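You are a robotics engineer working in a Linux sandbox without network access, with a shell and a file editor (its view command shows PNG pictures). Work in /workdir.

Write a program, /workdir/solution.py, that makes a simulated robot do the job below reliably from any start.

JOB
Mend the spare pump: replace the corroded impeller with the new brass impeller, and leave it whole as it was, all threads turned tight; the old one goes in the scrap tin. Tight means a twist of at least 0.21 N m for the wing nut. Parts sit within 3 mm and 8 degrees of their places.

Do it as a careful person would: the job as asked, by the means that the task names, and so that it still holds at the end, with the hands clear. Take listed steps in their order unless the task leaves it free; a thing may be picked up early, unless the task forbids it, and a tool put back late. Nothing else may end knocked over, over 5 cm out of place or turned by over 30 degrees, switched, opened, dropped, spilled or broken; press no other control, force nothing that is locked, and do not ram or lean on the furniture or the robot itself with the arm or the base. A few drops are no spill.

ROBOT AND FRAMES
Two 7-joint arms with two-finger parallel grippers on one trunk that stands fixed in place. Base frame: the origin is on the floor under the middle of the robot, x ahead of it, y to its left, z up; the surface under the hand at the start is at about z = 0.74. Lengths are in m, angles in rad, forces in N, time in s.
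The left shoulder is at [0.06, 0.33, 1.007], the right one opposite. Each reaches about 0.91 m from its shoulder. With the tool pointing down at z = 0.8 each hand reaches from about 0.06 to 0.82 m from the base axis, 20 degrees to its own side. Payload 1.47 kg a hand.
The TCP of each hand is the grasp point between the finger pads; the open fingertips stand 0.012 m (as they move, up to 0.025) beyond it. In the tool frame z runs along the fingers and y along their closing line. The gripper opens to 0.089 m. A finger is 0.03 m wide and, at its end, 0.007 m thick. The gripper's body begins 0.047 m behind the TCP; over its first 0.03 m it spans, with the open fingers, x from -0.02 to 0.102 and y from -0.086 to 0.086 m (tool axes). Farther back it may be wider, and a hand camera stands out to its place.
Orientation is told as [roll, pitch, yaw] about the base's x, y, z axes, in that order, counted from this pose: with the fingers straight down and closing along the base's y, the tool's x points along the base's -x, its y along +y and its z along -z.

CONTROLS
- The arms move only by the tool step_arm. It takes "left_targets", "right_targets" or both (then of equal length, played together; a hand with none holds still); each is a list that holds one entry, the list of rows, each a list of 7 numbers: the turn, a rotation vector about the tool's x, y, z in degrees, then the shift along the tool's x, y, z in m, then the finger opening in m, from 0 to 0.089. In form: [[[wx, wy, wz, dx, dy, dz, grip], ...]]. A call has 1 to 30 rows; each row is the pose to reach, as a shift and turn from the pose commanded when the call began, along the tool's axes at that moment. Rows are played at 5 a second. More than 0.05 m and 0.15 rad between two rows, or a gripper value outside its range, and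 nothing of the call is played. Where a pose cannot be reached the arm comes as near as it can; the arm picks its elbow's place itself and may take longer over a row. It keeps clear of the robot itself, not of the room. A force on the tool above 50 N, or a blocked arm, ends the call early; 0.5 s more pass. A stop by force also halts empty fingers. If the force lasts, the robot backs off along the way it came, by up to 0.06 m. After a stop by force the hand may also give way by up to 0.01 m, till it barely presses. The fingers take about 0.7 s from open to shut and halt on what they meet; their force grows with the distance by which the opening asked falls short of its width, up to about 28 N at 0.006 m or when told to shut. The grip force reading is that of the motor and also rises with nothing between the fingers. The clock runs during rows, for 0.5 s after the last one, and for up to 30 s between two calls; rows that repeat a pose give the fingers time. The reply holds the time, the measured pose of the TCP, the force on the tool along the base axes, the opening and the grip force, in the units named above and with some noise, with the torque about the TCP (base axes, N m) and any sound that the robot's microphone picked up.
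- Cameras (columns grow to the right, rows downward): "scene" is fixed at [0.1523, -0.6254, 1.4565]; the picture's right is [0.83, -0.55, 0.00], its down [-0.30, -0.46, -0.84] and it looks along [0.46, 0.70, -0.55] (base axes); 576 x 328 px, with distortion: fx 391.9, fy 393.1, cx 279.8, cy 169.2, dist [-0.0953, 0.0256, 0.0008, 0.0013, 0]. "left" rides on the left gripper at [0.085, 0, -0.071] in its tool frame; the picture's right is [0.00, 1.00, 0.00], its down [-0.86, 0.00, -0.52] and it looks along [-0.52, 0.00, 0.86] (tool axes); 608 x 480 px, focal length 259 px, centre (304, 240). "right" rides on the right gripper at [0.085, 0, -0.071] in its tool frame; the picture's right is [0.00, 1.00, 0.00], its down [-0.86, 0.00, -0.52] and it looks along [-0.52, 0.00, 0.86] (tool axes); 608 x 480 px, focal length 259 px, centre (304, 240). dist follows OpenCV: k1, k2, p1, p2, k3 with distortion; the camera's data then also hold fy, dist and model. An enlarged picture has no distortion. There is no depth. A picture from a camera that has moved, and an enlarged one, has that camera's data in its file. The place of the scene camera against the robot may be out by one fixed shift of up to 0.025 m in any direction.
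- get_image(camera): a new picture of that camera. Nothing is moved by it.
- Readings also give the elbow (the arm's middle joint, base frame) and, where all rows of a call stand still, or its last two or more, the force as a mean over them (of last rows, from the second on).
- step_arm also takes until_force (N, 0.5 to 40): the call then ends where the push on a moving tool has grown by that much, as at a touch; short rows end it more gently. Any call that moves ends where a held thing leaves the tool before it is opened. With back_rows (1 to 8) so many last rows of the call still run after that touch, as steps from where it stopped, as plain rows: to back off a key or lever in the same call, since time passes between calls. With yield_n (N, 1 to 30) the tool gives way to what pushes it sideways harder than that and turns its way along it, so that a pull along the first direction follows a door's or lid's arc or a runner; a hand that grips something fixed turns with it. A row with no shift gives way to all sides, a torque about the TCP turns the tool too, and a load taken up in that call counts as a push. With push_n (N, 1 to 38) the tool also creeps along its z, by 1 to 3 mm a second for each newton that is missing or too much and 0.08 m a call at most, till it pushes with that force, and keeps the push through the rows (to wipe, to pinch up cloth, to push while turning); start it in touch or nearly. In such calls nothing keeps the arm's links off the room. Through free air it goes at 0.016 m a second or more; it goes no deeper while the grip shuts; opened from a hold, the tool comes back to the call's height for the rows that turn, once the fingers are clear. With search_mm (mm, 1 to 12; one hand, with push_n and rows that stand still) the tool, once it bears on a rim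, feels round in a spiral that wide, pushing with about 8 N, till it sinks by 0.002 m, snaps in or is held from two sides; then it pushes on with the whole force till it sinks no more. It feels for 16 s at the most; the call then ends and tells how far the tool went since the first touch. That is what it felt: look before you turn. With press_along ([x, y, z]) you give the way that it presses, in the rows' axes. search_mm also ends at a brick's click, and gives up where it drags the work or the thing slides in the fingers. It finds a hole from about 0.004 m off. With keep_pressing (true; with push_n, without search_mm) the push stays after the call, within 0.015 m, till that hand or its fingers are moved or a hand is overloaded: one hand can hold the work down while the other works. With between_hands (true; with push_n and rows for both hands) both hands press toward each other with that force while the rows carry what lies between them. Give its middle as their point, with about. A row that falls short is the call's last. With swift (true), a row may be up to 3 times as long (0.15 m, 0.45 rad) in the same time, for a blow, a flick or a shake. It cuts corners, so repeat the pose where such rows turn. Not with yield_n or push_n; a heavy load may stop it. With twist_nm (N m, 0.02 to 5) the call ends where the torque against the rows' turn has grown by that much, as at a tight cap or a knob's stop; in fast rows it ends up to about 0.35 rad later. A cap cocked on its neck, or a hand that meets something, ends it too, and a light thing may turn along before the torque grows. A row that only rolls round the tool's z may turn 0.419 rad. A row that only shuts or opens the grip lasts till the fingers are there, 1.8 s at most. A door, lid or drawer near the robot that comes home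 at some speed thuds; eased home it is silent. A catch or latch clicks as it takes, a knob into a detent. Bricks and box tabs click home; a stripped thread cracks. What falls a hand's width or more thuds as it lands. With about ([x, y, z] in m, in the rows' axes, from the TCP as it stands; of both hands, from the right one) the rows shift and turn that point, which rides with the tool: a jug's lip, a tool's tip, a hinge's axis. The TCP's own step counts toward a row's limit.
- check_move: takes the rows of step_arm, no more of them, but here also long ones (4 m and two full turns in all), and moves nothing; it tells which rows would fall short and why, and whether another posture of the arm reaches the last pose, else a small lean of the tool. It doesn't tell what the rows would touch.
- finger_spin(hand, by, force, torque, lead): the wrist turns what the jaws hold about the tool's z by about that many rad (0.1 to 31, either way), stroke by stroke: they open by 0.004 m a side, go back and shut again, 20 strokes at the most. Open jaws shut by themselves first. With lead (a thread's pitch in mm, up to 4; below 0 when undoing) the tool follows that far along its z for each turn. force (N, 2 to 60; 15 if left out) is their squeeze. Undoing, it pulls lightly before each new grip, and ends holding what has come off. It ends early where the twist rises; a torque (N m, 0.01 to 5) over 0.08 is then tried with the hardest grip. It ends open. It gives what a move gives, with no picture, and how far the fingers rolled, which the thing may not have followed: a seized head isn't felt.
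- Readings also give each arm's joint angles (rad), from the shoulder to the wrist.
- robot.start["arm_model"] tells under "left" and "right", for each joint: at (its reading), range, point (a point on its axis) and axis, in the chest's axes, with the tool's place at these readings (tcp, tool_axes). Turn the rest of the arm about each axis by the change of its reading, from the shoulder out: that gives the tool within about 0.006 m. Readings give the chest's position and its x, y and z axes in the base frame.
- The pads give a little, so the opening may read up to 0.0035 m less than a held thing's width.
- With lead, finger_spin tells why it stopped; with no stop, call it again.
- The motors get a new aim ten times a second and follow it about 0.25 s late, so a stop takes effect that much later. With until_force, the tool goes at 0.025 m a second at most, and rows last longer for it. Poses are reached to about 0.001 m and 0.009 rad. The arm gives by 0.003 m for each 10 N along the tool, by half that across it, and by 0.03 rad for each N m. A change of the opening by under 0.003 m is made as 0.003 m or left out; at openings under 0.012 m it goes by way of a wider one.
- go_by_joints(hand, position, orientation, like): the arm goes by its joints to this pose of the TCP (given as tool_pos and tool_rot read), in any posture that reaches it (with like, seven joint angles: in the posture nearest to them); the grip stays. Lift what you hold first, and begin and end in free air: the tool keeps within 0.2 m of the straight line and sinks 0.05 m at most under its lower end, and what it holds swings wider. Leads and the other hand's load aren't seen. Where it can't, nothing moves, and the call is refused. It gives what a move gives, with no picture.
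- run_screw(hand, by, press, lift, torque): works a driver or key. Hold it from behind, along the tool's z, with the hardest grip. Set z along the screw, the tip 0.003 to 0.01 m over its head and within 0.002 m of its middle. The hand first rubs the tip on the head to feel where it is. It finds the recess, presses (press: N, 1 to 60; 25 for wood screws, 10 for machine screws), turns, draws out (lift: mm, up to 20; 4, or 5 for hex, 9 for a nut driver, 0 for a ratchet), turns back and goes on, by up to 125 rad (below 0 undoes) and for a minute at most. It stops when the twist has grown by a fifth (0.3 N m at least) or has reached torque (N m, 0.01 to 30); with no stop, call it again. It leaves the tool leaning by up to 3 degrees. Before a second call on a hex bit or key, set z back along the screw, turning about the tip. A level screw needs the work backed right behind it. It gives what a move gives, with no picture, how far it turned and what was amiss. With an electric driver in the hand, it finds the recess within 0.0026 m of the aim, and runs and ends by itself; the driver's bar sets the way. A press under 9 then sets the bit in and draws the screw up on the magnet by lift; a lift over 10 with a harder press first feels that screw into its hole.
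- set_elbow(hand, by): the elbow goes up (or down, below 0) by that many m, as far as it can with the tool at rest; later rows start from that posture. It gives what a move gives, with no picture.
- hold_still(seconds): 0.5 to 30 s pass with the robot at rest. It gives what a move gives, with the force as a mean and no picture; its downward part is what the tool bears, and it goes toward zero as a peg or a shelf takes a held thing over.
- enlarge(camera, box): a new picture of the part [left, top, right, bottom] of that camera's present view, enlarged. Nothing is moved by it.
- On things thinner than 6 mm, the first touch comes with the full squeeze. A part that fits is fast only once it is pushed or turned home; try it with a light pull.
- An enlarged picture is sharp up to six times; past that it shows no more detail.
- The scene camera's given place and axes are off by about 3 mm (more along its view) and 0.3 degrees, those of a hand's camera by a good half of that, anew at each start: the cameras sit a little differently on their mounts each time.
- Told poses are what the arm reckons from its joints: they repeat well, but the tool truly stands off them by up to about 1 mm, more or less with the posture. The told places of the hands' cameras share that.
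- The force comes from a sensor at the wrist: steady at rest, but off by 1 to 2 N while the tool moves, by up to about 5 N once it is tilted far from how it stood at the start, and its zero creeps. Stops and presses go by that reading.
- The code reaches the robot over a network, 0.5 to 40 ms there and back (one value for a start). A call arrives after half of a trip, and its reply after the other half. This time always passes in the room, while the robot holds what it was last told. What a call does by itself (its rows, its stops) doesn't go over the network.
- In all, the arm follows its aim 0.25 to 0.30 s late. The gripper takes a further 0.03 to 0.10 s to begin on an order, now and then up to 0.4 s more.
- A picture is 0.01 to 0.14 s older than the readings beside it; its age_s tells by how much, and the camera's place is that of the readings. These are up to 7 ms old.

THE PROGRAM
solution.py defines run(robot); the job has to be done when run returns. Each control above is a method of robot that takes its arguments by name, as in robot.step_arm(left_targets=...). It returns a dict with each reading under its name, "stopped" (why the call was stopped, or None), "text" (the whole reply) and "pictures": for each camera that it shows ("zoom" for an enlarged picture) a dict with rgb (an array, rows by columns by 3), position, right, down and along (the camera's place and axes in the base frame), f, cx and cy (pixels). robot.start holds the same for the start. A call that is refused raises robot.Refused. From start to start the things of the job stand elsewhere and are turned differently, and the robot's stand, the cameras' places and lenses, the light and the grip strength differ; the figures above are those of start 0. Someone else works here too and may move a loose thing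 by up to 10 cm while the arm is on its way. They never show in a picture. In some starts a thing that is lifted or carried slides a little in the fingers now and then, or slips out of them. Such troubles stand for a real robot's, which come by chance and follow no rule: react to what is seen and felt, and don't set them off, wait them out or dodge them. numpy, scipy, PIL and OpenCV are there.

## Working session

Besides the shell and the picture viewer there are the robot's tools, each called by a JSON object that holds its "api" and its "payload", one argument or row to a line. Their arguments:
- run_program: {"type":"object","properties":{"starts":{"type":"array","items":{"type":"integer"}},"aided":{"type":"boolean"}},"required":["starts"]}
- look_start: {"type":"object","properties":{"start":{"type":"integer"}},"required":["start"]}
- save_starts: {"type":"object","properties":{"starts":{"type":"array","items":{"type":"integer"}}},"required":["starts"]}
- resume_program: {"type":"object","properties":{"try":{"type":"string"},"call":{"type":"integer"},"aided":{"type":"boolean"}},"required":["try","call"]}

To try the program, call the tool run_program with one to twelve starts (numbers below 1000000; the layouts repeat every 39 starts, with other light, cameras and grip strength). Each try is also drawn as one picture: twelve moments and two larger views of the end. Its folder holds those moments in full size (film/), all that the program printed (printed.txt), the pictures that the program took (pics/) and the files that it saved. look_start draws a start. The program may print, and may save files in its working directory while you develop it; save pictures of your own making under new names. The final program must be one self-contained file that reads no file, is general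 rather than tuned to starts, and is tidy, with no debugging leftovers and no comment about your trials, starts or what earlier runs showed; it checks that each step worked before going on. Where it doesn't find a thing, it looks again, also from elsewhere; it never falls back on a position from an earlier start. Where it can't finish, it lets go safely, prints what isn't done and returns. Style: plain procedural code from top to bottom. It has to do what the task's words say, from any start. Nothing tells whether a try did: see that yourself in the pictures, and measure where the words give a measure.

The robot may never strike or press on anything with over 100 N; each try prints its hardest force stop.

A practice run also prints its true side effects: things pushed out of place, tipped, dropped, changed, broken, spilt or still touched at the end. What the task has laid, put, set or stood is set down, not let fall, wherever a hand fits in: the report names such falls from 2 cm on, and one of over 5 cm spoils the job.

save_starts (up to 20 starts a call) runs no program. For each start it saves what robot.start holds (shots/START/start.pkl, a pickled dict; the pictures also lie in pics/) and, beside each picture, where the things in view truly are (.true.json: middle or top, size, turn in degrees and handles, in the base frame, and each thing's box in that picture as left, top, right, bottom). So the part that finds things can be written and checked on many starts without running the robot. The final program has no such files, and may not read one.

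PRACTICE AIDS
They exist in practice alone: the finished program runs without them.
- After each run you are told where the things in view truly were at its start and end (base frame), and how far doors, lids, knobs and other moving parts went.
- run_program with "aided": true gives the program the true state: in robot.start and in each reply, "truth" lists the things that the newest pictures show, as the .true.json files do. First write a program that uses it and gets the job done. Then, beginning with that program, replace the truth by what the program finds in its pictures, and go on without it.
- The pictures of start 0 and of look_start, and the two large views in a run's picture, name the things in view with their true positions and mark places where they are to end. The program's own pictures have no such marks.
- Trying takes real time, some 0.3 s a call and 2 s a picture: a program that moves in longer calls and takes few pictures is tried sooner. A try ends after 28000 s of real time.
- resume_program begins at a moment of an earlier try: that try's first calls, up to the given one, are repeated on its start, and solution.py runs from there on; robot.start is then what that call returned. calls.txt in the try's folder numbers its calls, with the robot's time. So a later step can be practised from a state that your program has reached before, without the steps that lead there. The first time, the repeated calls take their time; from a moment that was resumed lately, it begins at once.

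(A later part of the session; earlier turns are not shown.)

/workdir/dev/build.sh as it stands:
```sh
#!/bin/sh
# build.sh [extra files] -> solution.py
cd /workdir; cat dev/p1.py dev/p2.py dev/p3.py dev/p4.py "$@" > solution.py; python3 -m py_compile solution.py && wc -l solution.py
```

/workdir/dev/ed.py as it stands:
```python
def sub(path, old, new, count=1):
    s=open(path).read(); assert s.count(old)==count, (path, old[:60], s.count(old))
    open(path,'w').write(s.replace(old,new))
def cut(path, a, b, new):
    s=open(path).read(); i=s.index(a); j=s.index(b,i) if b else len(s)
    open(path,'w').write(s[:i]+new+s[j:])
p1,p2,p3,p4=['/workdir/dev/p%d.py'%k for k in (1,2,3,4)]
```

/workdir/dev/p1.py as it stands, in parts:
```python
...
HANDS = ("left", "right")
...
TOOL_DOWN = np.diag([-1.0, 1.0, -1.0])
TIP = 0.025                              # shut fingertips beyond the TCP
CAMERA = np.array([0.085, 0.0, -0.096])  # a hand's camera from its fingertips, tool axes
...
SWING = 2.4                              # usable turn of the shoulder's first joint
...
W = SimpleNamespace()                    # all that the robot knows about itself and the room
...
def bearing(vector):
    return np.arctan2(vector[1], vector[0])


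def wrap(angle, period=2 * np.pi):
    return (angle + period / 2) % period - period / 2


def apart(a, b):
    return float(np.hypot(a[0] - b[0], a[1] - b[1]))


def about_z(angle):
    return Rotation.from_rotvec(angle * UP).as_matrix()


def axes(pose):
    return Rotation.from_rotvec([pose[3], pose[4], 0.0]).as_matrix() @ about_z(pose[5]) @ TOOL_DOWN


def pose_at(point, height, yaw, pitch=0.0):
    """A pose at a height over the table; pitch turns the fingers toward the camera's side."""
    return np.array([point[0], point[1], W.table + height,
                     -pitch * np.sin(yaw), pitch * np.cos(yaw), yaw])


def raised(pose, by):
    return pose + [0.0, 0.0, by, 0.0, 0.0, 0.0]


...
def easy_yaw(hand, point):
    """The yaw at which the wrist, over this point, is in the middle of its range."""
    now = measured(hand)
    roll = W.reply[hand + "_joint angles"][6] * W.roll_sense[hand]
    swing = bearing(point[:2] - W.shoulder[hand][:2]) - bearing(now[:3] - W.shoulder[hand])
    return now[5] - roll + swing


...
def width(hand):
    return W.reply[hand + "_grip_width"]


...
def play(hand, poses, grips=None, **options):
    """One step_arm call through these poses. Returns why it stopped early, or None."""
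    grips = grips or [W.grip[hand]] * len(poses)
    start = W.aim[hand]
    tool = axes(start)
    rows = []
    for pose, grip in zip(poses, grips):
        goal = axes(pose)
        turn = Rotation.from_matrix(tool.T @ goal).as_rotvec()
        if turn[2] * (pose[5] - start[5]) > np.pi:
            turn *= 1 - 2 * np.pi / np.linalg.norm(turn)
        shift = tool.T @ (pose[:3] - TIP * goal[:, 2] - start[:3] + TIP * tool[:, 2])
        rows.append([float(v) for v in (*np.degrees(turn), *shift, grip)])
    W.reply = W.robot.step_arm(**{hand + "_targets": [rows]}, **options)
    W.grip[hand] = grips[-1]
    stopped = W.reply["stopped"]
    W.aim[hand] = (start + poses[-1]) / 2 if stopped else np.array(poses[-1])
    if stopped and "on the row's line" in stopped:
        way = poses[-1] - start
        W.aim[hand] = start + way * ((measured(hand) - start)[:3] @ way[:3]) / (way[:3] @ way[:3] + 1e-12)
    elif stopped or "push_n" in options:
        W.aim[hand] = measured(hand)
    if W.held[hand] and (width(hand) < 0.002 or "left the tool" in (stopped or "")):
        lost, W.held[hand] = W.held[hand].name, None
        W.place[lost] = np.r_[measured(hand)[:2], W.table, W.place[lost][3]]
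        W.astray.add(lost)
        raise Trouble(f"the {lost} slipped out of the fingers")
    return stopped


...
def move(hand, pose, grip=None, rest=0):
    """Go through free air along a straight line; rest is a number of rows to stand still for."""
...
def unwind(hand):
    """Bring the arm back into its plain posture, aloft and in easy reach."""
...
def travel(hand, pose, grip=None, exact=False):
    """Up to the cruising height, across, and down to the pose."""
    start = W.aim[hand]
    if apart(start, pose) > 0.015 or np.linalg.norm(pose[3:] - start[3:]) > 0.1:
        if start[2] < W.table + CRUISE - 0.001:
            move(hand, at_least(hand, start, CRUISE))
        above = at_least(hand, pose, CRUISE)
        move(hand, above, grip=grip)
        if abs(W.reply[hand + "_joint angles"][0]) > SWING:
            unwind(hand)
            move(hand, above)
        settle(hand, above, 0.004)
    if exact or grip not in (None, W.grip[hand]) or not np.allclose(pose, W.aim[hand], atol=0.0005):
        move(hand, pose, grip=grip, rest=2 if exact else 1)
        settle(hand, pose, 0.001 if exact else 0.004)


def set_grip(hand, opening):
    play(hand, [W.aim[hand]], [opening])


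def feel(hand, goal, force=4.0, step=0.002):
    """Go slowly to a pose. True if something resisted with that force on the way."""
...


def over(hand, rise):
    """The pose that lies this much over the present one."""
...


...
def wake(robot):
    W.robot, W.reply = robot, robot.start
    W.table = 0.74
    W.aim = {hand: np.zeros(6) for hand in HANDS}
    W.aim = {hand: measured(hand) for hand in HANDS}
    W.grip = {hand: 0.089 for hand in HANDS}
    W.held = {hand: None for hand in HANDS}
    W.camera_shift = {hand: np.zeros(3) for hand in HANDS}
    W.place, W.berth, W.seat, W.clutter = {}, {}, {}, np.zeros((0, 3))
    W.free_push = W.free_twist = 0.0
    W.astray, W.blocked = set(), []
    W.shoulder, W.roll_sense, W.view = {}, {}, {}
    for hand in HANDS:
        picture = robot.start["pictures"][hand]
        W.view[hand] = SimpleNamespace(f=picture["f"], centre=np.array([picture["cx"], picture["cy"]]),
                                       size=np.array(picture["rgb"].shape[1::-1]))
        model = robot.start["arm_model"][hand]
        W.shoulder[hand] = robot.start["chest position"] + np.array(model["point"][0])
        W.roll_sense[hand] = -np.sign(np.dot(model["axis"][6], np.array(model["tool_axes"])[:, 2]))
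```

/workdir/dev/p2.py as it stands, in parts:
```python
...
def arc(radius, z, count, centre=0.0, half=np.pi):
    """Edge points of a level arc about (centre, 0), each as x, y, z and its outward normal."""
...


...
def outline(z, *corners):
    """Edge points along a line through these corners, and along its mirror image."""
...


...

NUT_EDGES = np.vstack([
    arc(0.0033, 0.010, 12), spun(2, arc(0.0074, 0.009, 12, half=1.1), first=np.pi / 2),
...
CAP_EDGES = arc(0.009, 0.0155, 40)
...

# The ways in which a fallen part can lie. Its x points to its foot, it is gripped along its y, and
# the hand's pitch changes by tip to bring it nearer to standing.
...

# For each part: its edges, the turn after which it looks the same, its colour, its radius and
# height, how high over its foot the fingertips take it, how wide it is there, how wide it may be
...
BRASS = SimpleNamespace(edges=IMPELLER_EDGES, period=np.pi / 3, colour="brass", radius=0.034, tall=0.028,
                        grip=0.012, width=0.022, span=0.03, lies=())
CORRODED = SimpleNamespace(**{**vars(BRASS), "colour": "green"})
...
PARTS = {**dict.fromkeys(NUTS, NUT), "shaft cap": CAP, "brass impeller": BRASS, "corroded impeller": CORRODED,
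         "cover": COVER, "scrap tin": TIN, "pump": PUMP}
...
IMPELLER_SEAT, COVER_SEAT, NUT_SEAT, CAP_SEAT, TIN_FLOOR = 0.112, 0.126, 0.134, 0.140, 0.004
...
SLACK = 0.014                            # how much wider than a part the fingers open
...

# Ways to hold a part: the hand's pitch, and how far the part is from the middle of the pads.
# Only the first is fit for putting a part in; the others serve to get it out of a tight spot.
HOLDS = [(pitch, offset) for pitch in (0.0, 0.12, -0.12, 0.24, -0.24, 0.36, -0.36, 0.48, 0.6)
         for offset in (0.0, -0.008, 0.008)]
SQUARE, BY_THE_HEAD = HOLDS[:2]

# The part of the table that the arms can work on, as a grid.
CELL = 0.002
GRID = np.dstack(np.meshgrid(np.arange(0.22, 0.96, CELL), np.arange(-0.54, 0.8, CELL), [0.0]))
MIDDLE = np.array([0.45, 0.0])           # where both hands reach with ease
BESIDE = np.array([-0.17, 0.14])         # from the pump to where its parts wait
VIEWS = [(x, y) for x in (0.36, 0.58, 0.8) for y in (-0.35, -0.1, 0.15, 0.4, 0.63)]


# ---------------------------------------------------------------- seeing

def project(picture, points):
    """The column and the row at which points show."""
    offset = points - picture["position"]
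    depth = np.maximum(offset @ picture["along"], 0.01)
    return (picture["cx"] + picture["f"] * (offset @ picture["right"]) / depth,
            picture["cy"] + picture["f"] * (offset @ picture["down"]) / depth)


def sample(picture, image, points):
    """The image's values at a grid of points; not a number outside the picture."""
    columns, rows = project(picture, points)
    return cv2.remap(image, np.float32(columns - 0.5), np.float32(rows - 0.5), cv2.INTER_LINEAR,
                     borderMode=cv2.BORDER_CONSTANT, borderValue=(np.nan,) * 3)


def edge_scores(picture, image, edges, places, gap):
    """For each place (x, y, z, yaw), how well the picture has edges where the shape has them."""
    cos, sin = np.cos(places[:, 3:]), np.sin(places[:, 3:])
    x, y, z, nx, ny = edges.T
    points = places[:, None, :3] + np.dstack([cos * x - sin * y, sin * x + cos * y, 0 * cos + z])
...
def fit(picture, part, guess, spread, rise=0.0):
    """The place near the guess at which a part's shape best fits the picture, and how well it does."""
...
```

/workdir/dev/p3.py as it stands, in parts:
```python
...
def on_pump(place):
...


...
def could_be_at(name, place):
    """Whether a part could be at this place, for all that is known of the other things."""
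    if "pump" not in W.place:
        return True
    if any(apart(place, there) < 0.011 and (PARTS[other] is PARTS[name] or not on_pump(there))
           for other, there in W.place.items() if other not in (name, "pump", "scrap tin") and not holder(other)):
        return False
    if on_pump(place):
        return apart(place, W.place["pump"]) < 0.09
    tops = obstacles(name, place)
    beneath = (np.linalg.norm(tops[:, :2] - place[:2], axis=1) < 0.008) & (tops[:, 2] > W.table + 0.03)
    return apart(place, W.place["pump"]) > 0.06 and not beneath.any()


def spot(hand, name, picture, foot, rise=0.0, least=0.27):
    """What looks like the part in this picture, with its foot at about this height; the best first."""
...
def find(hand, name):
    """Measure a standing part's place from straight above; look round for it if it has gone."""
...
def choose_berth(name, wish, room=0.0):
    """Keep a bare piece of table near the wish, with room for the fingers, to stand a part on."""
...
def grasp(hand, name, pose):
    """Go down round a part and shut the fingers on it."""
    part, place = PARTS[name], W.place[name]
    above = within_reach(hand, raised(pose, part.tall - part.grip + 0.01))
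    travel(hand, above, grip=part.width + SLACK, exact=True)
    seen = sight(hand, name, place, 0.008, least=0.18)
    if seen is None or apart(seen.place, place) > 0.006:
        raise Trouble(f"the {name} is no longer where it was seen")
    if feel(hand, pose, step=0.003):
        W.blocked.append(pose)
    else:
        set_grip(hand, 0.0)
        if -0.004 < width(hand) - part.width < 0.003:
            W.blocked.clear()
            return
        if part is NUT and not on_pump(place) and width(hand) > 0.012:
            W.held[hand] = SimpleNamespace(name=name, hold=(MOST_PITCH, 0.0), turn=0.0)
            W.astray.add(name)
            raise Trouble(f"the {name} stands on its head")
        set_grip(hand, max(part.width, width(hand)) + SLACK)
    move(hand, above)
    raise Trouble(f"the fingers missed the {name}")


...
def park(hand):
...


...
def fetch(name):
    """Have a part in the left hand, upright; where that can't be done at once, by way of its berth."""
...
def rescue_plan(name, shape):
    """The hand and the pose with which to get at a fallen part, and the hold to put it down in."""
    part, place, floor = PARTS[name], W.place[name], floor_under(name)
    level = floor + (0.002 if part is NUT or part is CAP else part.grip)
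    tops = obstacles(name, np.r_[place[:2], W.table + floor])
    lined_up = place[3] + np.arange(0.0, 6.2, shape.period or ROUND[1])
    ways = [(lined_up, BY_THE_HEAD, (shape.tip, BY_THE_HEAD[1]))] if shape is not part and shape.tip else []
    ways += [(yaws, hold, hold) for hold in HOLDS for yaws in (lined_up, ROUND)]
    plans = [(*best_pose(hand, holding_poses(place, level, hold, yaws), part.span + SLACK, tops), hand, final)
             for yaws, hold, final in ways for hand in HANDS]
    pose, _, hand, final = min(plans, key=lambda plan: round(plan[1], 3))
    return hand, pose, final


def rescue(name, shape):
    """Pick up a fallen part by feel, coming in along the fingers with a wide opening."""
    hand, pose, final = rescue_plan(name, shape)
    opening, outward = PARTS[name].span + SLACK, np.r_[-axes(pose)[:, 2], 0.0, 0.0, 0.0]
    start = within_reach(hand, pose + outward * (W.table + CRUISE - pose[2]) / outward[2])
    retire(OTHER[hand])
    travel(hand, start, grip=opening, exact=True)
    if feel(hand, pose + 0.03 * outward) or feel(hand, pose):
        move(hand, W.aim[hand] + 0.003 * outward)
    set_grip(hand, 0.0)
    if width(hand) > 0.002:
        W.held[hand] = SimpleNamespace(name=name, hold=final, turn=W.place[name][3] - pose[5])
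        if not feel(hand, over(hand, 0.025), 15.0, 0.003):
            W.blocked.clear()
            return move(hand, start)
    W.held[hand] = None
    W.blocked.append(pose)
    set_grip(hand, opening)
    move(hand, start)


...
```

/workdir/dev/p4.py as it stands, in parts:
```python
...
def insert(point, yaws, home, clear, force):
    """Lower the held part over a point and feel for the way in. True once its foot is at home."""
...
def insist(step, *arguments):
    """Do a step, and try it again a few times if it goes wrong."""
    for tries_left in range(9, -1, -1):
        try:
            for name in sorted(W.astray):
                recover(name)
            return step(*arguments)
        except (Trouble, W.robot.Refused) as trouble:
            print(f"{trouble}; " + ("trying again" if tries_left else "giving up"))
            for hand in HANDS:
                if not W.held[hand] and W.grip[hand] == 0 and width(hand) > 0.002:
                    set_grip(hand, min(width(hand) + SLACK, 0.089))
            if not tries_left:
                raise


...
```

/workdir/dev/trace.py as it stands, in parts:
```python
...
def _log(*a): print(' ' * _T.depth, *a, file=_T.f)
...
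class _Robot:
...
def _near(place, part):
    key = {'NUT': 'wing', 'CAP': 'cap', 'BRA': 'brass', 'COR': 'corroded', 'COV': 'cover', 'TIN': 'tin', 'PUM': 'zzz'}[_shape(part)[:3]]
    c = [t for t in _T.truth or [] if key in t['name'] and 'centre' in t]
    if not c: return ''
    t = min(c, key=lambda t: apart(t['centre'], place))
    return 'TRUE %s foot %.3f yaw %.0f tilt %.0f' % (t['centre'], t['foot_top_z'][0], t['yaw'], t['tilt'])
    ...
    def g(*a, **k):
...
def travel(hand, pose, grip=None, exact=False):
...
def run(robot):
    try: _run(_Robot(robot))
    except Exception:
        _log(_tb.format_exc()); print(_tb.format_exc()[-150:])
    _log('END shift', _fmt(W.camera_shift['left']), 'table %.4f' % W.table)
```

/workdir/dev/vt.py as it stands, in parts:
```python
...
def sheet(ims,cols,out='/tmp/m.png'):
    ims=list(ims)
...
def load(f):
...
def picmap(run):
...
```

```bash
cd /workdir && python3 - <<'E'
import sys; sys.path.insert(0,'dev')
from ed import *
sub(p1, """    elif stopped or "push_n" in options:
""", """    elif stopped or "push_n" in options or "out of reach" in W.reply["text"]:
""")
sub(p1, """        if abs(W.reply[hand + "_joint angles"][0]) > SWING:
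            unwind(hand)
""", """        angles = W.reply[hand + "_joint angles"]
        if abs(angles[0]) > SWING or (angles[5] < 0 and np.linalg.norm(above[3:5]) < 0.5):
            unwind(hand)
""")
cut(p2, "# The ways in which a fallen part can lie.", "# For each part:", '''# Ways to hold a part: the hand's pitch, and how far the part is from the middle of the pads.
# Only the first is fit for putting a part in; the others serve to get it out of a tight spot.
HOLDS = [(pitch, offset) for pitch in (0.0, 0.12, -0.12, 0.24, -0.24, 0.36, -0.36, 0.48, 0.6)
         for offset in (0.0, -0.008, 0.008)]
SQUARE, BY_THE_HEAD = HOLDS[:2]
MOST_PITCH = 1.05


def lie(edges, period, radius, span, tip=0.0, hold=BY_THE_HEAD):
    """A way in which a fallen part can lie, with its x toward its foot and this span along its y.

    Taken in this hold and put down with the pitch tip, the part comes nearer to standing.
    """
    return SimpleNamespace(edges=edges, period=period, radius=radius, span=span, tip=tip, hold=hold)


NUT_ON_SIDE = lie(outline(
    0.0075, (0.0095, 0.0), (0.0095, 0.0072), (0.0065, 0.0072), (0.0047, 0.0112), (-0.006, 0.0147), (-0.0085, 0.0137),
    (-0.0095, 0.011), (-0.0083, 0.0084), (-0.0007, 0.006), (-0.0007, 0.0)), 2 * np.pi, 0.016, 0.034, MOST_PITCH)
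NUT_ON_WINGS = lie(outline(
    0.007, (0.012, 0.0), (0.0113, 0.004), (0.0085, 0.0072), (0.0035, 0.0073), (0.002, 0.0115), (-0.0063, 0.0152),
    (-0.0086, 0.0137), (-0.009, 0.011), (-0.0075, 0.0084), (-0.0015, 0.006), (-0.003, 0.0)),
    2 * np.pi, 0.016, 0.034, 0.56)
CAP_ON_SIDE = lie(np.vstack([
    outline(0.009, (0.008, 0.0), (0.008, 0.009), (-0.008, 0.009), (-0.008, 0.0)),
    outline(0.016, (-0.0036, 0.0), (-0.0036, 0.007)), outline(0.016, (-0.0048, 0.0), (-0.0048, 0.007))]),
    2 * np.pi, 0.012, 0.022, MOST_PITCH)
CAP_ASLANT = lie(outline(
    0.009, (0.0114, 0.0), (0.0108, 0.0045), (0.0092, 0.0078), (0.0069, 0.009), (-0.0069, 0.009),
    (-0.0092, 0.0078), (-0.0108, 0.0045), (-0.0114, 0.0)), 2 * np.pi, 0.012, 0.022)
CAP_ON_HEAD = lie(np.vstack([CAP_EDGES, arc(0.0033, 0.016, 16)]), 0.0, 0.009, 0.022, MOST_PITCH)
IMPELLER_ON_HUB = lie(slanted(arc(0.034, 0.025, 60), 0.78), 2 * np.pi, 0.034, 0.074, MOST_PITCH, (-0.45, 0.008))
COVER_ASLANT = lie(np.vstack([arc(0.021, 0.04, 28), arc(0.0145, 0.04, 20)]), 0.0, 0.021, 0.05)

''')
cut(p2, "# Ways to hold a part: the hand's pitch, and how far the part is from the middle of the pads.\n# Only the first is fit for putting a part in; the others serve to get it out of a tight spot.\nHOLDS = [(pitch, offset) for pitch in (0.0, 0.12, -0.12, 0.24, -0.24, 0.36, -0.36, 0.48, 0.6)\n         for offset in (0.0, -0.008, 0.008)]\nSQUARE, BY_THE_HEAD = HOLDS[:2]\n\n# The part", "# The part of the table", "")
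sub(p2, """NUT_EDGES = np.vstack([""", '''def slanted(edges, angle):
    """The level edges, tipped down toward +x by this angle."""
    x, y, z, nx, ny = edges.T
    normals = np.c_[nx, ny * np.cos(angle)]
    return np.c_[x * np.cos(angle), y, z - x * np.sin(angle), normals / np.linalg.norm(normals, axis=1)[:, None]]


NUT_EDGES = np.vstack([''')
sub(p2, "grip=0.012, width=0.022, span=0.03, lies=())", "grip=0.012, width=0.022, span=0.03, lies=(IMPELLER_ON_HUB,))")
sub(p3, """    if on_pump(place):
        return apart(place, W.place["pump"]) < 0.09
""", """    if on_pump(place):
        return apart(place, W.place["pump"]) < 0.09 and (name != "cover" or place[2] > W.table + COVER_SEAT - 0.005)
""")
sub(p3, """    set_grip(hand, max(part.width, width(hand)) + SLACK)
    move(hand, over(hand, part.tall - part.grip + 0.015))
""", """    set_grip(hand, max(part.span if name in W.astray else part.width, width(hand)) + SLACK)
    move(hand, over(hand, part.tall - part.grip + 0.015))
""")
sub(p3, """    ways = [(lined_up, BY_THE_HEAD, (shape.tip, BY_THE_HEAD[1]))] if shape is not part and shape.tip else []
""", """    ways = [(lined_up, shape.hold, (shape.tip, shape.hold[1]))] if shape is not part and shape.tip else []
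""")
sub(p3, "hold, yaws), part.span + SLACK, tops)", "hold, yaws), shape.span + SLACK, tops)")
sub(p3, "opening, outward = PARTS[name].span + SLACK,", "opening, outward = shape.span + SLACK,")
sub(p1, """def set_grip(hand, opening):
    play(hand, [W.aim[hand]], [opening])
""", """def set_grip(hand, opening):
    play(hand, [W.aim[hand]], [min(opening, WIDEST)])
""")
sub(p1, "TIP = 0.025 ", "WIDEST = 0.089                           # the fingers' full opening\nTIP = 0.025 ")
sub(p1, "{hand: 0.089 for hand in HANDS}", "{hand: WIDEST for hand in HANDS}")
sub(p4, "set_grip(hand, min(width(hand) + SLACK, 0.089))", "set_grip(hand, width(hand) + SLACK)")
E
grep -n 'HOLDS = \|MOST_PITCH = ' dev/p2.py; sh dev/build.sh dev/trace.py; cat dev/x4.py
python3 - <<'E'
import sys,re,os; sys.path.insert(0,'/workdir/dev'); os.chdir('/workdir')
from vt import *
src=''.join(open(f'dev/p{k}.py').read() for k in (1,2,3,4)); exec(src)
W.table=.7395
run='026_start30'; pm=picmap(run); t=open(f'runs/{run}/trace.txt').read()
ims=[]
for m in re.finditer(r'#(\d+) enlarge[^\n]*\n *fit BRASS \[(\S+) (\S+) (\S+) [^\n]*tilt 135',t):
    p=load(pm[int(m[1])]); g=np.array([float(m[2]),float(m[3]),W.table,0])
    s=fit(p,IMPELLER_ON_HUB,np.array([.62,-.16,W.table,0]),.018)
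    print(m[1],g.round(3),p['position'].round(2),s.place.round(4),round(s.score,2))
    im=p['rgb'].copy(); e=IMPELLER_ON_HUB.edges[:,:3]@about_z(s.place[3]).T+s.place[:3]
    for u,v in zip(*project(p,e)): cv2.circle(im,(int(u),int(v)),1,(255,0,255),-1)
    ims.append(cv2.resize(im,(456,360)))
sheet(ims[:6],3)
E
```

```text
60:HOLDS = [(pitch, offset) for pitch in (0.0, 0.12, -0.12, 0.24, -0.24, 0.36, -0.36, 0.48, 0.6)
63:MOST_PITCH = 1.05
1299 solution.py
SEED, CHANCE, LIMIT = 1, 0.35, 1300
def _run(robot):
    wake(robot); insist(survey)
    for name in NUTS: insist(take_off, name); print('|', end='')
    insist(take_off, 'cover'); print('|', end=''); insist(take_off, 'shaft cap'); print('|', end=''); insist(scrap, 'corroded impeller'); print('OK')
225 [ 0.597 -0.153  0.74   0.   ] [0.68 0.18 1.13] [ 0.6262 -0.1469  0.7395 -1.3235] 0.14
228 [ 0.618 -0.154  0.74   0.   ] [0.66 0.15 1.14] [ 0.6219 -0.1444  0.7395 -1.1581] 0.12
231 [ 0.628 -0.157  0.74   0.   ] [0.86 0.14 1.16] [ 0.6232 -0.1748  0.7395 -1.7868] 0.18
239 [ 0.624 -0.172  0.74   0.   ] [ 0.66 -0.1   1.13] [ 0.6236 -0.1701  0.7395 -1.7923] 0.46
248 [0.653 0.295 0.74  0.   ] [ 0.85 -0.09  1.16] [ 0.5936 -0.1864  0.7395 -0.3692] 0.0
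268 [ 0.594 -0.152  0.74   0.   ] [0.68 0.18 1.14] [ 0.626  -0.1416  0.7395 -1.1636] 0.12
271 [ 0.619 -0.151  0.74   0.   ] [0.66 0.15 1.13] [ 0.6262 -0.1452  0.7395 -1.2022] 0.13
274 [ 0.627 -0.153  0.74   0.   ] [0.86 0.13 1.16] [ 0.6234 -0.1634  0.7395 -1.9081] 0.16
282 [ 0.624 -0.168  0.74   0.   ] [ 0.66 -0.1   1.14] [ 0.6238 -0.1694  0.7395 -1.7426] 0.47
291 [0.653 0.29  0.74  0.   ] [ 0.85 -0.09  1.17] [ 0.5936 -0.1864  0.7395 -0.3692] 0.0
```

View /tmp/m.png

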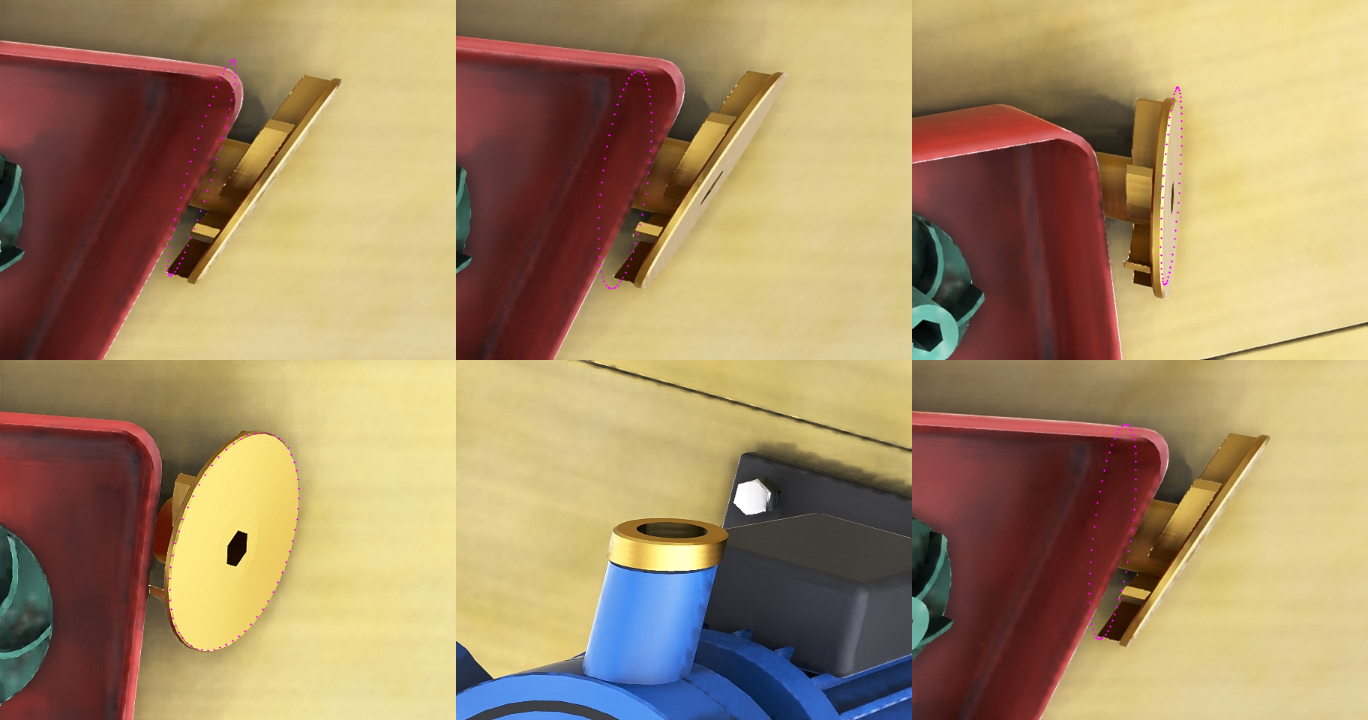

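```bash
cd /workdir && cat > dev/x6.py <<'E'


# ======== dev: turn the brass impeller over and recover it
LIMIT = 900
def _run(robot):
    wake(robot); insist(survey); del W.berth['cover']
    name = 'brass impeller'
    rng = np.random.default_rng(int(1e6 * robot.start['left_tool_pos'][0]))
    def tidy():
        choose_berth(name, MIDDLE, 0.06); fetch(name); park('left')
    for k in range(2):
        insist(tidy)
        place = find('left', name)
        yaw = bearing(place[:3] - W.shoulder['left']) + np.pi
        easy = easy_yaw('left', place); yaw = easy + wrap(yaw - easy)
        pose = pose_at(place, 0.022, yaw, 0.8)
        travel('left', pose + np.r_[-0.04 * axes(pose)[:, 2], 0, 0, 0], grip=0.04, exact=True); feel('left', pose); set_grip('left', 0.0)
        move('left', raised(W.aim['left'], 0.17))
        choose = np.array([rng.uniform(0.38, 0.5), rng.uniform(-0.05, 0.3), 0])
        choose = place[:3] if k else choose if all(apart(choose, p) > 0.15 for n, p in W.place.items() if n != name) else place[:3]
        yaw += rng.uniform(-1.2, 1.2)
        move('left', pose_at(choose, 0.21, yaw, -0.2)); move('left', pose_at(choose, 0.13, yaw, -1.15)); move('left', pose_at(choose, 0.085, yaw, -1.15))
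        set_grip('left', 0.089); robot.hold_still(seconds=2.0)
        move('left', pose_at(choose, 0.22, yaw, -1.15)); move('left', pose_at(choose, 0.24, yaw, 0.0))
        W.place[name][:2] = choose[:2]; W.astray.add(name); _log('DROP')
        try: insist(lambda: None); print('recovered', end='; ')
        except Lost as e: print(e); return
E
sh dev/build.sh dev/trace.py dev/x6.py
```

```text
1326 solution.py
```

{"api": "run_program", "payload": {
  "starts": [0,1,2,4,5,7,8,9],
  "aided": true
}}

```text
start 0: the program ran to its end; ended at 12 s after 9 calls; force stops 0; side effects: none; picture: runs/027_start0/film.png
truly, at the start (base frame, m): brass impeller middle [0.506, -0.032, 0.754], turned 52.0 degrees; pump cover middle [0.668, 0.15, 0.886], turned -90.0 degrees; shaft cap middle [0.68, 0.15, 0.888], turned -90.0 degrees; wing nut middle [0.618, 0.15, 0.884], turned -90.0 degrees; wing nut middle [0.711, 0.096, 0.884], turned -90.0 degrees; wing nut middle [0.711, 0.204, 0.884], turned -90.0 degrees; scrap tin top [0.657, -0.209, 0.744], turned -59.0 degrees
truly, at the end (base frame, m): brass impeller middle [0.506, -0.032, 0.754], turned 52.0 degrees; pump cover middle [0.668, 0.15, 0.886], turned -90.0 degrees; shaft cap middle [0.68, 0.15, 0.888], turned -90.0 degrees; wing nut middle [0.618, 0.15, 0.884], turned -90.0 degrees; wing nut middle [0.711, 0.096, 0.884], turned -90.0 degrees; wing nut middle [0.711, 0.204, 0.884], turned -90.0 degrees; scrap tin top [0.657, -0.209, 0.744], turned -59.0 degrees
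       ~~~~~~~~~~~~~~~~~~~~~~~~~~~~~~~~~~~~~~~~~~~~~~~~~~~~~~~~~~~~~~~~~~~~~~~~~~~~~~~~~~~~~~~~~~~~~~~~~~~~~~~~~~~~^^^^^^^^^^^^^^^^^^
KeyError: 'IMP'

start 1: the program ran to its end; ended at 9 s after 7 calls; force stops 0; side effects: none; picture: runs/027_start1/film.png
truly, at the start (base frame, m): brass impeller middle [0.715, -0.031, 0.754], turned -37.0 degrees; pump cover middle [0.668, 0.15, 0.886], turned -90.0 degrees; shaft cap middle [0.68, 0.15, 0.888], turned -90.0 degrees; wing nut middle [0.618, 0.15, 0.884], turned -90.0 degrees; wing nut middle [0.711, 0.096, 0.884], turned -90.0 degrees; wing nut middle [0.711, 0.204, 0.884], turned -90.0 degrees; scrap tin top [0.591, -0.211, 0.744], turned -65.0 degrees
truly, at the end (base frame, m): brass impeller middle [0.715, -0.031, 0.754], turned -37.0 degrees; pump cover middle [0.668, 0.15, 0.886], turned -90.0 degrees; shaft cap middle [0.68, 0.15, 0.888], turned -90.0 degrees; wing nut middle [0.618, 0.15, 0.884], turned -90.0 degrees; wing nut middle [0.711, 0.096, 0.884], turned -90.0 degrees; wing nut middle [0.711, 0.204, 0.884], turned -90.0 degrees; scrap tin top [0.591, -0.211, 0.744], turned -65.0 degrees; scrap tin middle [0.591, -0.211, 0.757], turned -65.0 degrees
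       ~~~~~~~~~~~~~~~~~~~~~~~~~~~~~~~~~~~~~~~~~~~~~~~~~~~~~~~~~~~~~~~~~~~~~~~~~~~~~~~~~~~~~~~~~~~~~~~~~~~~~~~~~~~~^^^^^^^^^^^^^^^^^^
KeyError: 'IMP'

start 2: the program ran to its end; ended at 15 s after 9 calls; force stops 0; side effects: none; picture: runs/027_start2/film.png
truly, at the start (base frame, m): brass impeller middle [0.473, 0.235, 0.754], turned 75.0 degrees; pump cover middle [0.618, 0.2, 0.886], turned -90.0 degrees; wing nut middle [0.568, 0.2, 0.884], turned -90.0 degrees; wing nut middle [0.661, 0.146, 0.884], turned -90.0 degrees; wing nut middle [0.661, 0.254, 0.884], turned -90.0 degrees; scrap tin top [0.431, 0.055, 0.744], turned -71.0 degrees
truly, at the end (base frame, m): brass impeller middle [0.473, 0.235, 0.754], turned 75.0 degrees; pump cover middle [0.618, 0.2, 0.886], turned -90.0 degrees; shaft cap middle [0.63, 0.2, 0.888], turned -90.0 degrees; wing nut middle [0.568, 0.2, 0.884], turned -90.0 degrees; wing nut middle [0.661, 0.146, 0.884], turned -90.0 degrees; wing nut middle [0.661, 0.254, 0.884], turned -90.0 degrees; scrap tin top [0.431, 0.055, 0.744], turned -71.0 degrees
       ~~~~~~~~~~~~~~~~~~~~~~~~~~~~~~~~~~~~~~~~~~~~~~~~~~~~~~~~~~~~~~~~~~~~~~~~~~~~~~~~~~~~~~~~~~~~~~~~~~~~~~~~~~~~^^^^^^^^^^^^^^^^^^
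KeyError: 'IMP'

start 4: the program ran to its end; ended at 10 s after 8 calls; force stops 0; side effects: none; picture: runs/027_start4/film.png
truly, at the start (base frame, m): brass impeller middle [0.638, -0.045, 0.754], turned 29.0 degrees; pump cover middle [0.668, 0.15, 0.886], turned -90.0 degrees; shaft cap middle [0.68, 0.15, 0.888], turned -90.0 degrees; wing nut middle [0.618, 0.15, 0.884], turned -90.0 degrees; wing nut middle [0.711, 0.096, 0.884], turned -90.0 degrees; wing nut middle [0.711, 0.204, 0.884], turned -90.0 degrees; scrap tin top [0.606, -0.191, 0.744], turned -107.0 degrees
truly, at the end (base frame, m): brass impeller middle [0.638, -0.045, 0.754], turned 29.0 degrees; pump cover middle [0.668, 0.15, 0.886], turned -90.0 degrees; shaft cap middle [0.68, 0.15, 0.888], turned -90.0 degrees; wing nut middle [0.618, 0.15, 0.884], turned -90.0 degrees; wing nut middle [0.711, 0.096, 0.884], turned -90.0 degrees; wing nut middle [0.711, 0.204, 0.884], turned -90.0 degrees; scrap tin top [0.606, -0.191, 0.744], turned -107.0 degrees
       ~~~~~~~~~~~~~~~~~~~~~~~~~~~~~~~~~~~~~~~~~~~~~~~~~~~~~~~~~~~~~~~~~~~~~~~~~~~~~~~~~~~~~~~~~~~~~~~~~~~~~~~~~~~~^^^^^^^^^^^^^^^^^^
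KeyError: 'IMP'

start 5: the program ran to its end; ended at 11 s after 9 calls; force stops 0; side effects: none; picture: runs/027_start5/film.png
truly, at the start (base frame, m): brass impeller middle [0.72, -0.092, 0.754], turned -161.0 degrees; pump cover middle [0.618, 0.1, 0.886], turned -90.0 degrees; shaft cap middle [0.63, 0.1, 0.888], turned -90.0 degrees; wing nut middle [0.568, 0.1, 0.884], turned -90.0 degrees; wing nut middle [0.661, 0.046, 0.884], turned -90.0 degrees; wing nut middle [0.661, 0.154, 0.884], turned -90.0 degrees; scrap tin top [0.57, -0.237, 0.744], turned -113.0 degrees
truly, at the end (base frame, m): brass impeller middle [0.72, -0.092, 0.754], turned -161.0 degrees; pump cover middle [0.618, 0.1, 0.886], turned -90.0 degrees; shaft cap middle [0.63, 0.1, 0.888], turned -90.0 degrees; wing nut middle [0.568, 0.1, 0.884], turned -90.0 degrees; wing nut middle [0.661, 0.046, 0.884], turned -90.0 degrees; wing nut middle [0.661, 0.154, 0.884], turned -90.0 degrees; scrap tin top [0.57, -0.237, 0.744], turned -113.0 degrees; scrap tin middle [0.57, -0.237, 0.757], turned -113.0 degrees
       ~~~~~~~~~~~~~~~~~~~~~~~~~~~~~~~~~~~~~~~~~~~~~~~~~~~~~~~~~~~~~~~~~~~~~~~~~~~~~~~~~~~~~~~~~~~~~~~~~~~~~~~~~~~~^^^^^^^^^^^^^^^^^^
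KeyError: 'IMP'

start 7: the program ran to its end; ended at 11 s after 9 calls; force stops 0; side effects: none; picture: runs/027_start7/film.png
truly, at the start (base frame, m): brass impeller middle [0.757, -0.055, 0.754], turned 91.0 degrees; pump cover middle [0.618, 0.1, 0.886], turned -90.0 degrees; shaft cap middle [0.63, 0.1, 0.888], turned -90.0 degrees; wing nut middle [0.568, 0.1, 0.884], turned -90.0 degrees; wing nut middle [0.661, 0.046, 0.884], turned -90.0 degrees; wing nut middle [0.661, 0.154, 0.884], turned -90.0 degrees; scrap tin top [0.486, -0.011, 0.744], turned 36.0 degrees; scrap tin middle [0.486, -0.011, 0.757], turned 36.0 degrees
truly, at the end (base frame, m): brass impeller middle [0.757, -0.055, 0.754], turned 91.0 degrees; pump cover middle [0.618, 0.1, 0.886], turned -90.0 degrees; shaft cap middle [0.63, 0.1, 0.888], turned -90.0 degrees; wing nut middle [0.568, 0.1, 0.884], turned -90.0 degrees; wing nut middle [0.661, 0.046, 0.884], turned -90.0 degrees; wing nut middle [0.661, 0.154, 0.884], turned -90.0 degrees; scrap tin top [0.486, -0.011, 0.744], turned 36.0 degrees
       ~~~~~~~~~~~~~~~~~~~~~~~~~~~~~~~~~~~~~~~~~~~~~~~~~~~~~~~~~~~~~~~~~~~~~~~~~~~~~~~~~~~~~~~~~~~~~~~~~~~~~~~~~~~~^^^^^^^^^^^^^^^^^^
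KeyError: 'IMP'

start 8: the program ran to its end; ended at 11 s after 9 calls; force stops 0; side effects: none; picture: runs/027_start8/film.png
truly, at the start (base frame, m): brass impeller middle [0.464, 0.236, 0.754], turned 56.0 degrees; pump cover middle [0.618, 0.2, 0.886], turned -90.0 degrees; shaft cap middle [0.63, 0.2, 0.888], turned -90.0 degrees; wing nut middle [0.568, 0.2, 0.884], turned -90.0 degrees; wing nut middle [0.661, 0.146, 0.884], turned -90.0 degrees; wing nut middle [0.661, 0.254, 0.884], turned -90.0 degrees; scrap tin top [0.617, -0.03, 0.744], turned -151.0 degrees
truly, at the end (base frame, m): brass impeller middle [0.464, 0.236, 0.754], turned 56.0 degrees; pump cover middle [0.618, 0.2, 0.886], turned -90.0 degrees; shaft cap middle [0.63, 0.2, 0.888], turned -90.0 degrees; wing nut middle [0.568, 0.2, 0.884], turned -90.0 degrees; wing nut middle [0.661, 0.146, 0.884], turned -90.0 degrees; wing nut middle [0.661, 0.254, 0.884], turned -90.0 degrees; scrap tin top [0.617, -0.03, 0.744], turned -151.0 degrees
       ~~~~~~~~~~~~~~~~~~~~~~~~~~~~~~~~~~~~~~~~~~~~~~~~~~~~~~~~~~~~~~~~~~~~~~~~~~~~~~~~~~~~~~~~~~~~~~~~~~~~~~~~~~~~^^^^^^^^^^^^^^^^^^
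KeyError: 'IMP'

start 9: the program ran to its end; ended at 10 s after 8 calls; force stops 0; side effects: none; picture: runs/027_start9/film.png
truly, at the start (base frame, m): brass impeller middle [0.617, -0.002, 0.754], turned -3.0 degrees; pump cover middle [0.618, 0.15, 0.886], turned -90.0 degrees; shaft cap middle [0.63, 0.15, 0.888], turned -90.0 degrees; wing nut middle [0.568, 0.15, 0.884], turned -90.0 degrees; wing nut middle [0.661, 0.096, 0.884], turned -90.0 degrees; wing nut middle [0.661, 0.204, 0.884], turned -90.0 degrees; scrap tin top [0.57, -0.181, 0.744], turned -78.0 degrees; scrap tin middle [0.57, -0.181, 0.757], turned -78.0 degrees
truly, at the end (base frame, m): brass impeller middle [0.617, -0.002, 0.754], turned -3.0 degrees; pump cover middle [0.618, 0.15, 0.886], turned -90.0 degrees; shaft cap middle [0.63, 0.15, 0.888], turned -90.0 degrees; wing nut middle [0.568, 0.15, 0.884], turned -90.0 degrees; wing nut middle [0.661, 0.096, 0.884], turned -90.0 degrees; wing nut middle [0.661, 0.204, 0.884], turned -90.0 degrees; scrap tin top [0.57, -0.181, 0.744], turned -78.0 degrees; scrap tin middle [0.57, -0.181, 0.757], turned -78.0 degrees
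       ~~~~~~~~~~~~~~~~~~~~~~~~~~~~~~~~~~~~~~~~~~~~~~~~~~~~~~~~~~~~~~~~~~~~~~~~~~~~~~~~~~~~~~~~~~~~~~~~~~~~~~~~~~~~^^^^^^^^^^^^^^^^^^
KeyError: 'IMP'
```

```bash
cd /workdir && sed -i "s/'PUM': 'zzz'}/'PUM': 'zzz', 'IMP': 'impeller'}/; s/print(_tb.format_exc()\[-150:\])/print(_tb.format_exc().splitlines()[-1])/" dev/trace.py && sh dev/build.sh dev/trace.py dev/x6.py
```

```text
1326 solution.py
```

{"api": "run_program", "payload": {
  "starts": [0,1,4,5,8,9],
  "aided": true
}}

```text
start 0: the program ran to its end; ended at 235 s after 140 calls; force stops 0; side effects: none; picture: runs/028_start0/film.png
truly, at the start (base frame, m): brass impeller middle [0.506, -0.032, 0.754], turned 52.0 degrees; pump cover middle [0.668, 0.15, 0.886], turned -90.0 degrees; shaft cap middle [0.68, 0.15, 0.888], turned -90.0 degrees; wing nut middle [0.618, 0.15, 0.884], turned -90.0 degrees; wing nut middle [0.711, 0.096, 0.884], turned -90.0 degrees; wing nut middle [0.711, 0.204, 0.884], turned -90.0 degrees; scrap tin top [0.657, -0.209, 0.744], turned -59.0 degrees
truly, at the end (base frame, m): brass impeller middle [0.359, 0.07, 0.754], turned -76.0 degrees; pump cover middle [0.668, 0.15, 0.886], turned -90.0 degrees; wing nut middle [0.618, 0.15, 0.884], turned -90.0 degrees; scrap tin top [0.657, -0.209, 0.744], turned -59.0 degrees
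recovered; recovered;

start 1: the program ran to its end; ended at 630 s after 341 calls; force stops 0; side effects: none; picture: runs/028_start1/film.png
truly, at the start (base frame, m): brass impeller middle [0.715, -0.031, 0.754], turned -37.0 degrees; pump cover middle [0.668, 0.15, 0.886], turned -90.0 degrees; shaft cap middle [0.68, 0.15, 0.888], turned -90.0 degrees; wing nut middle [0.618, 0.15, 0.884], turned -90.0 degrees; wing nut middle [0.711, 0.096, 0.884], turned -90.0 degrees; wing nut middle [0.711, 0.204, 0.884], turned -90.0 degrees; scrap tin top [0.591, -0.211, 0.744], turned -65.0 degrees
truly, at the end (base frame, m): brass impeller middle [0.479, -0.002, 0.754], turned -107.0 degrees; pump cover middle [0.668, 0.15, 0.886], turned -90.0 degrees; shaft cap middle [0.68, 0.15, 0.888], turned -90.0 degrees; wing nut middle [0.618, 0.15, 0.884], turned -90.0 degrees; wing nut middle [0.711, 0.096, 0.884], turned -90.0 degrees; wing nut middle [0.711, 0.204, 0.884], turned -90.0 degrees; scrap tin top [0.591, -0.211, 0.744], turned -65.0 degrees; scrap tin middle [0.591, -0.211, 0.757], turned -65.0 degrees
recovered; recovered;

start 4: the program ran to its end; ended at 335 s after 221 calls; force stops 0; side effects: none; picture: runs/028_start4/film.png
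truly, at the start (base frame, m): brass impeller middle [0.638, -0.045, 0.754], turned 29.0 degrees; pump cover middle [0.668, 0.15, 0.886], turned -90.0 degrees; shaft cap middle [0.68, 0.15, 0.888], turned -90.0 degrees; wing nut middle [0.618, 0.15, 0.884], turned -90.0 degrees; wing nut middle [0.711, 0.096, 0.884], turned -90.0 degrees; wing nut middle [0.711, 0.204, 0.884], turned -90.0 degrees; scrap tin top [0.606, -0.191, 0.744], turned -107.0 degrees
truly, at the end (base frame, m): brass impeller middle [0.433, -0.035, 0.754], turned 146.0 degrees; pump cover middle [0.668, 0.15, 0.886], turned -90.0 degrees; wing nut middle [0.618, 0.15, 0.884], turned -90.0 degrees; wing nut middle [0.711, 0.096, 0.884], turned -90.0 degrees; wing nut middle [0.711, 0.204, 0.884], turned -90.0 degrees; scrap tin top [0.606, -0.191, 0.744], turned -107.0 degrees; spare pump leaflet middle [0.919, 0.549, 0.873], turned -71.0 degrees
recovered; the brass impeller is nowhere to be seen

start 5: the program ran to its end; ended at 149 s after 95 calls; force stops 1, the hardest at 50 N; side effects: pump impeller is still touched; picture: runs/028_start5/film.png
truly, at the start (base frame, m): brass impeller middle [0.72, -0.092, 0.754], turned -161.0 degrees; pump cover middle [0.618, 0.1, 0.886], turned -90.0 degrees; shaft cap middle [0.63, 0.1, 0.888], turned -90.0 degrees; wing nut middle [0.568, 0.1, 0.884], turned -90.0 degrees; wing nut middle [0.661, 0.046, 0.884], turned -90.0 degrees; wing nut middle [0.661, 0.154, 0.884], turned -90.0 degrees; scrap tin top [0.57, -0.237, 0.744], turned -113.0 degrees
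truly, at the end (base frame, m): brass impeller middle [0.418, 0.011, 0.863], turned -23.0 degrees; pump cover middle [0.618, 0.1, 0.886], turned -90.0 degrees; shaft cap middle [0.63, 0.1, 0.888], turned -90.0 degrees; wing nut middle [0.568, 0.1, 0.884], turned -89.0 degrees; wing nut middle [0.661, 0.046, 0.884], turned -90.0 degrees; wing nut middle [0.661, 0.154, 0.884], turned -90.0 degrees; scrap tin middle [0.57, -0.237, 0.757], turned -113.0 degrees
the brass impeller slipped out of the fingers; trying again
<run_path>.Trouble: the left arm was stopped on its way: stopped in row 1 (left hand): the force on the tool passed its limit at 50 N (the readings are from after the stop); the commanded pose is now the measured one

start 8: the program ran to its end; ended at 589 s after 304 calls; force stops 0; side effects: pump impeller is still touched; picture: runs/028_start8/film.png
truly, at the start (base frame, m): brass impeller middle [0.464, 0.236, 0.754], turned 56.0 degrees; pump cover middle [0.618, 0.2, 0.886], turned -90.0 degrees; shaft cap middle [0.63, 0.2, 0.888], turned -90.0 degrees; wing nut middle [0.568, 0.2, 0.884], turned -90.0 degrees; wing nut middle [0.661, 0.146, 0.884], turned -90.0 degrees; wing nut middle [0.661, 0.254, 0.884], turned -90.0 degrees; scrap tin top [0.617, -0.03, 0.744], turned -151.0 degrees
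truly, at the end (base frame, m): brass impeller middle [0.455, 0.205, 0.949], turned 43.0 degrees; pump cover middle [0.618, 0.2, 0.886], turned -90.0 degrees; shaft cap middle [0.63, 0.2, 0.888], turned -90.0 degrees; wing nut middle [0.568, 0.2, 0.884], turned -90.0 degrees; wing nut middle [0.661, 0.146, 0.884], turned -90.0 degrees; wing nut middle [0.661, 0.254, 0.884], turned -90.0 degrees; scrap tin top [0.617, -0.03, 0.744], turned -151.0 degrees; scrap tin middle [0.617, -0.03, 0.757], turned -151.0 degrees
the brass impeller does not stand up again

start 9: the program ran to its end; ended at 304 s after 203 calls; force stops 0; side effects: none; picture: runs/028_start9/film.png
truly, at the start (base frame, m): brass impeller middle [0.617, -0.002, 0.754], turned -3.0 degrees; pump cover middle [0.618, 0.15, 0.886], turned -90.0 degrees; shaft cap middle [0.63, 0.15, 0.888], turned -90.0 degrees; wing nut middle [0.568, 0.15, 0.884], turned -90.0 degrees; wing nut middle [0.661, 0.096, 0.884], turned -90.0 degrees; wing nut middle [0.661, 0.204, 0.884], turned -90.0 degrees; scrap tin top [0.57, -0.181, 0.744], turned -78.0 degrees; scrap tin middle [0.57, -0.181, 0.757], turned -78.0 degrees
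truly, at the end (base frame, m): brass impeller middle [0.496, -0.031, 0.754], turned 131.0 degrees; pump cover middle [0.618, 0.15, 0.886], turned -90.0 degrees; wing nut middle [0.568, 0.15, 0.884], turned -90.0 degrees; wing nut middle [0.661, 0.096, 0.884], turned -90.0 degrees; wing nut middle [0.661, 0.204, 0.884], turned -90.0 degrees; scrap tin top [0.57, -0.181, 0.744], turned -78.0 degrees; spare pump leaflet middle [0.91, 0.485, 0.873], turned -84.0 degrees; laundry window slat middle [1.195, 0.65, 1.232], turned to 0.0 degrees (shut 0.0, open 72.0); scrap tin middle [0.57, -0.181, 0.757], turned -78.0 degrees
truly, parts that move: laundry window slat turns from 0 (shut) to 72 (open) degrees: 0 at the start, 0 to 0 on the way, 0 at the end
the fingers missed the brass impeller; trying again
the brass impeller is nowhere to be seen
```

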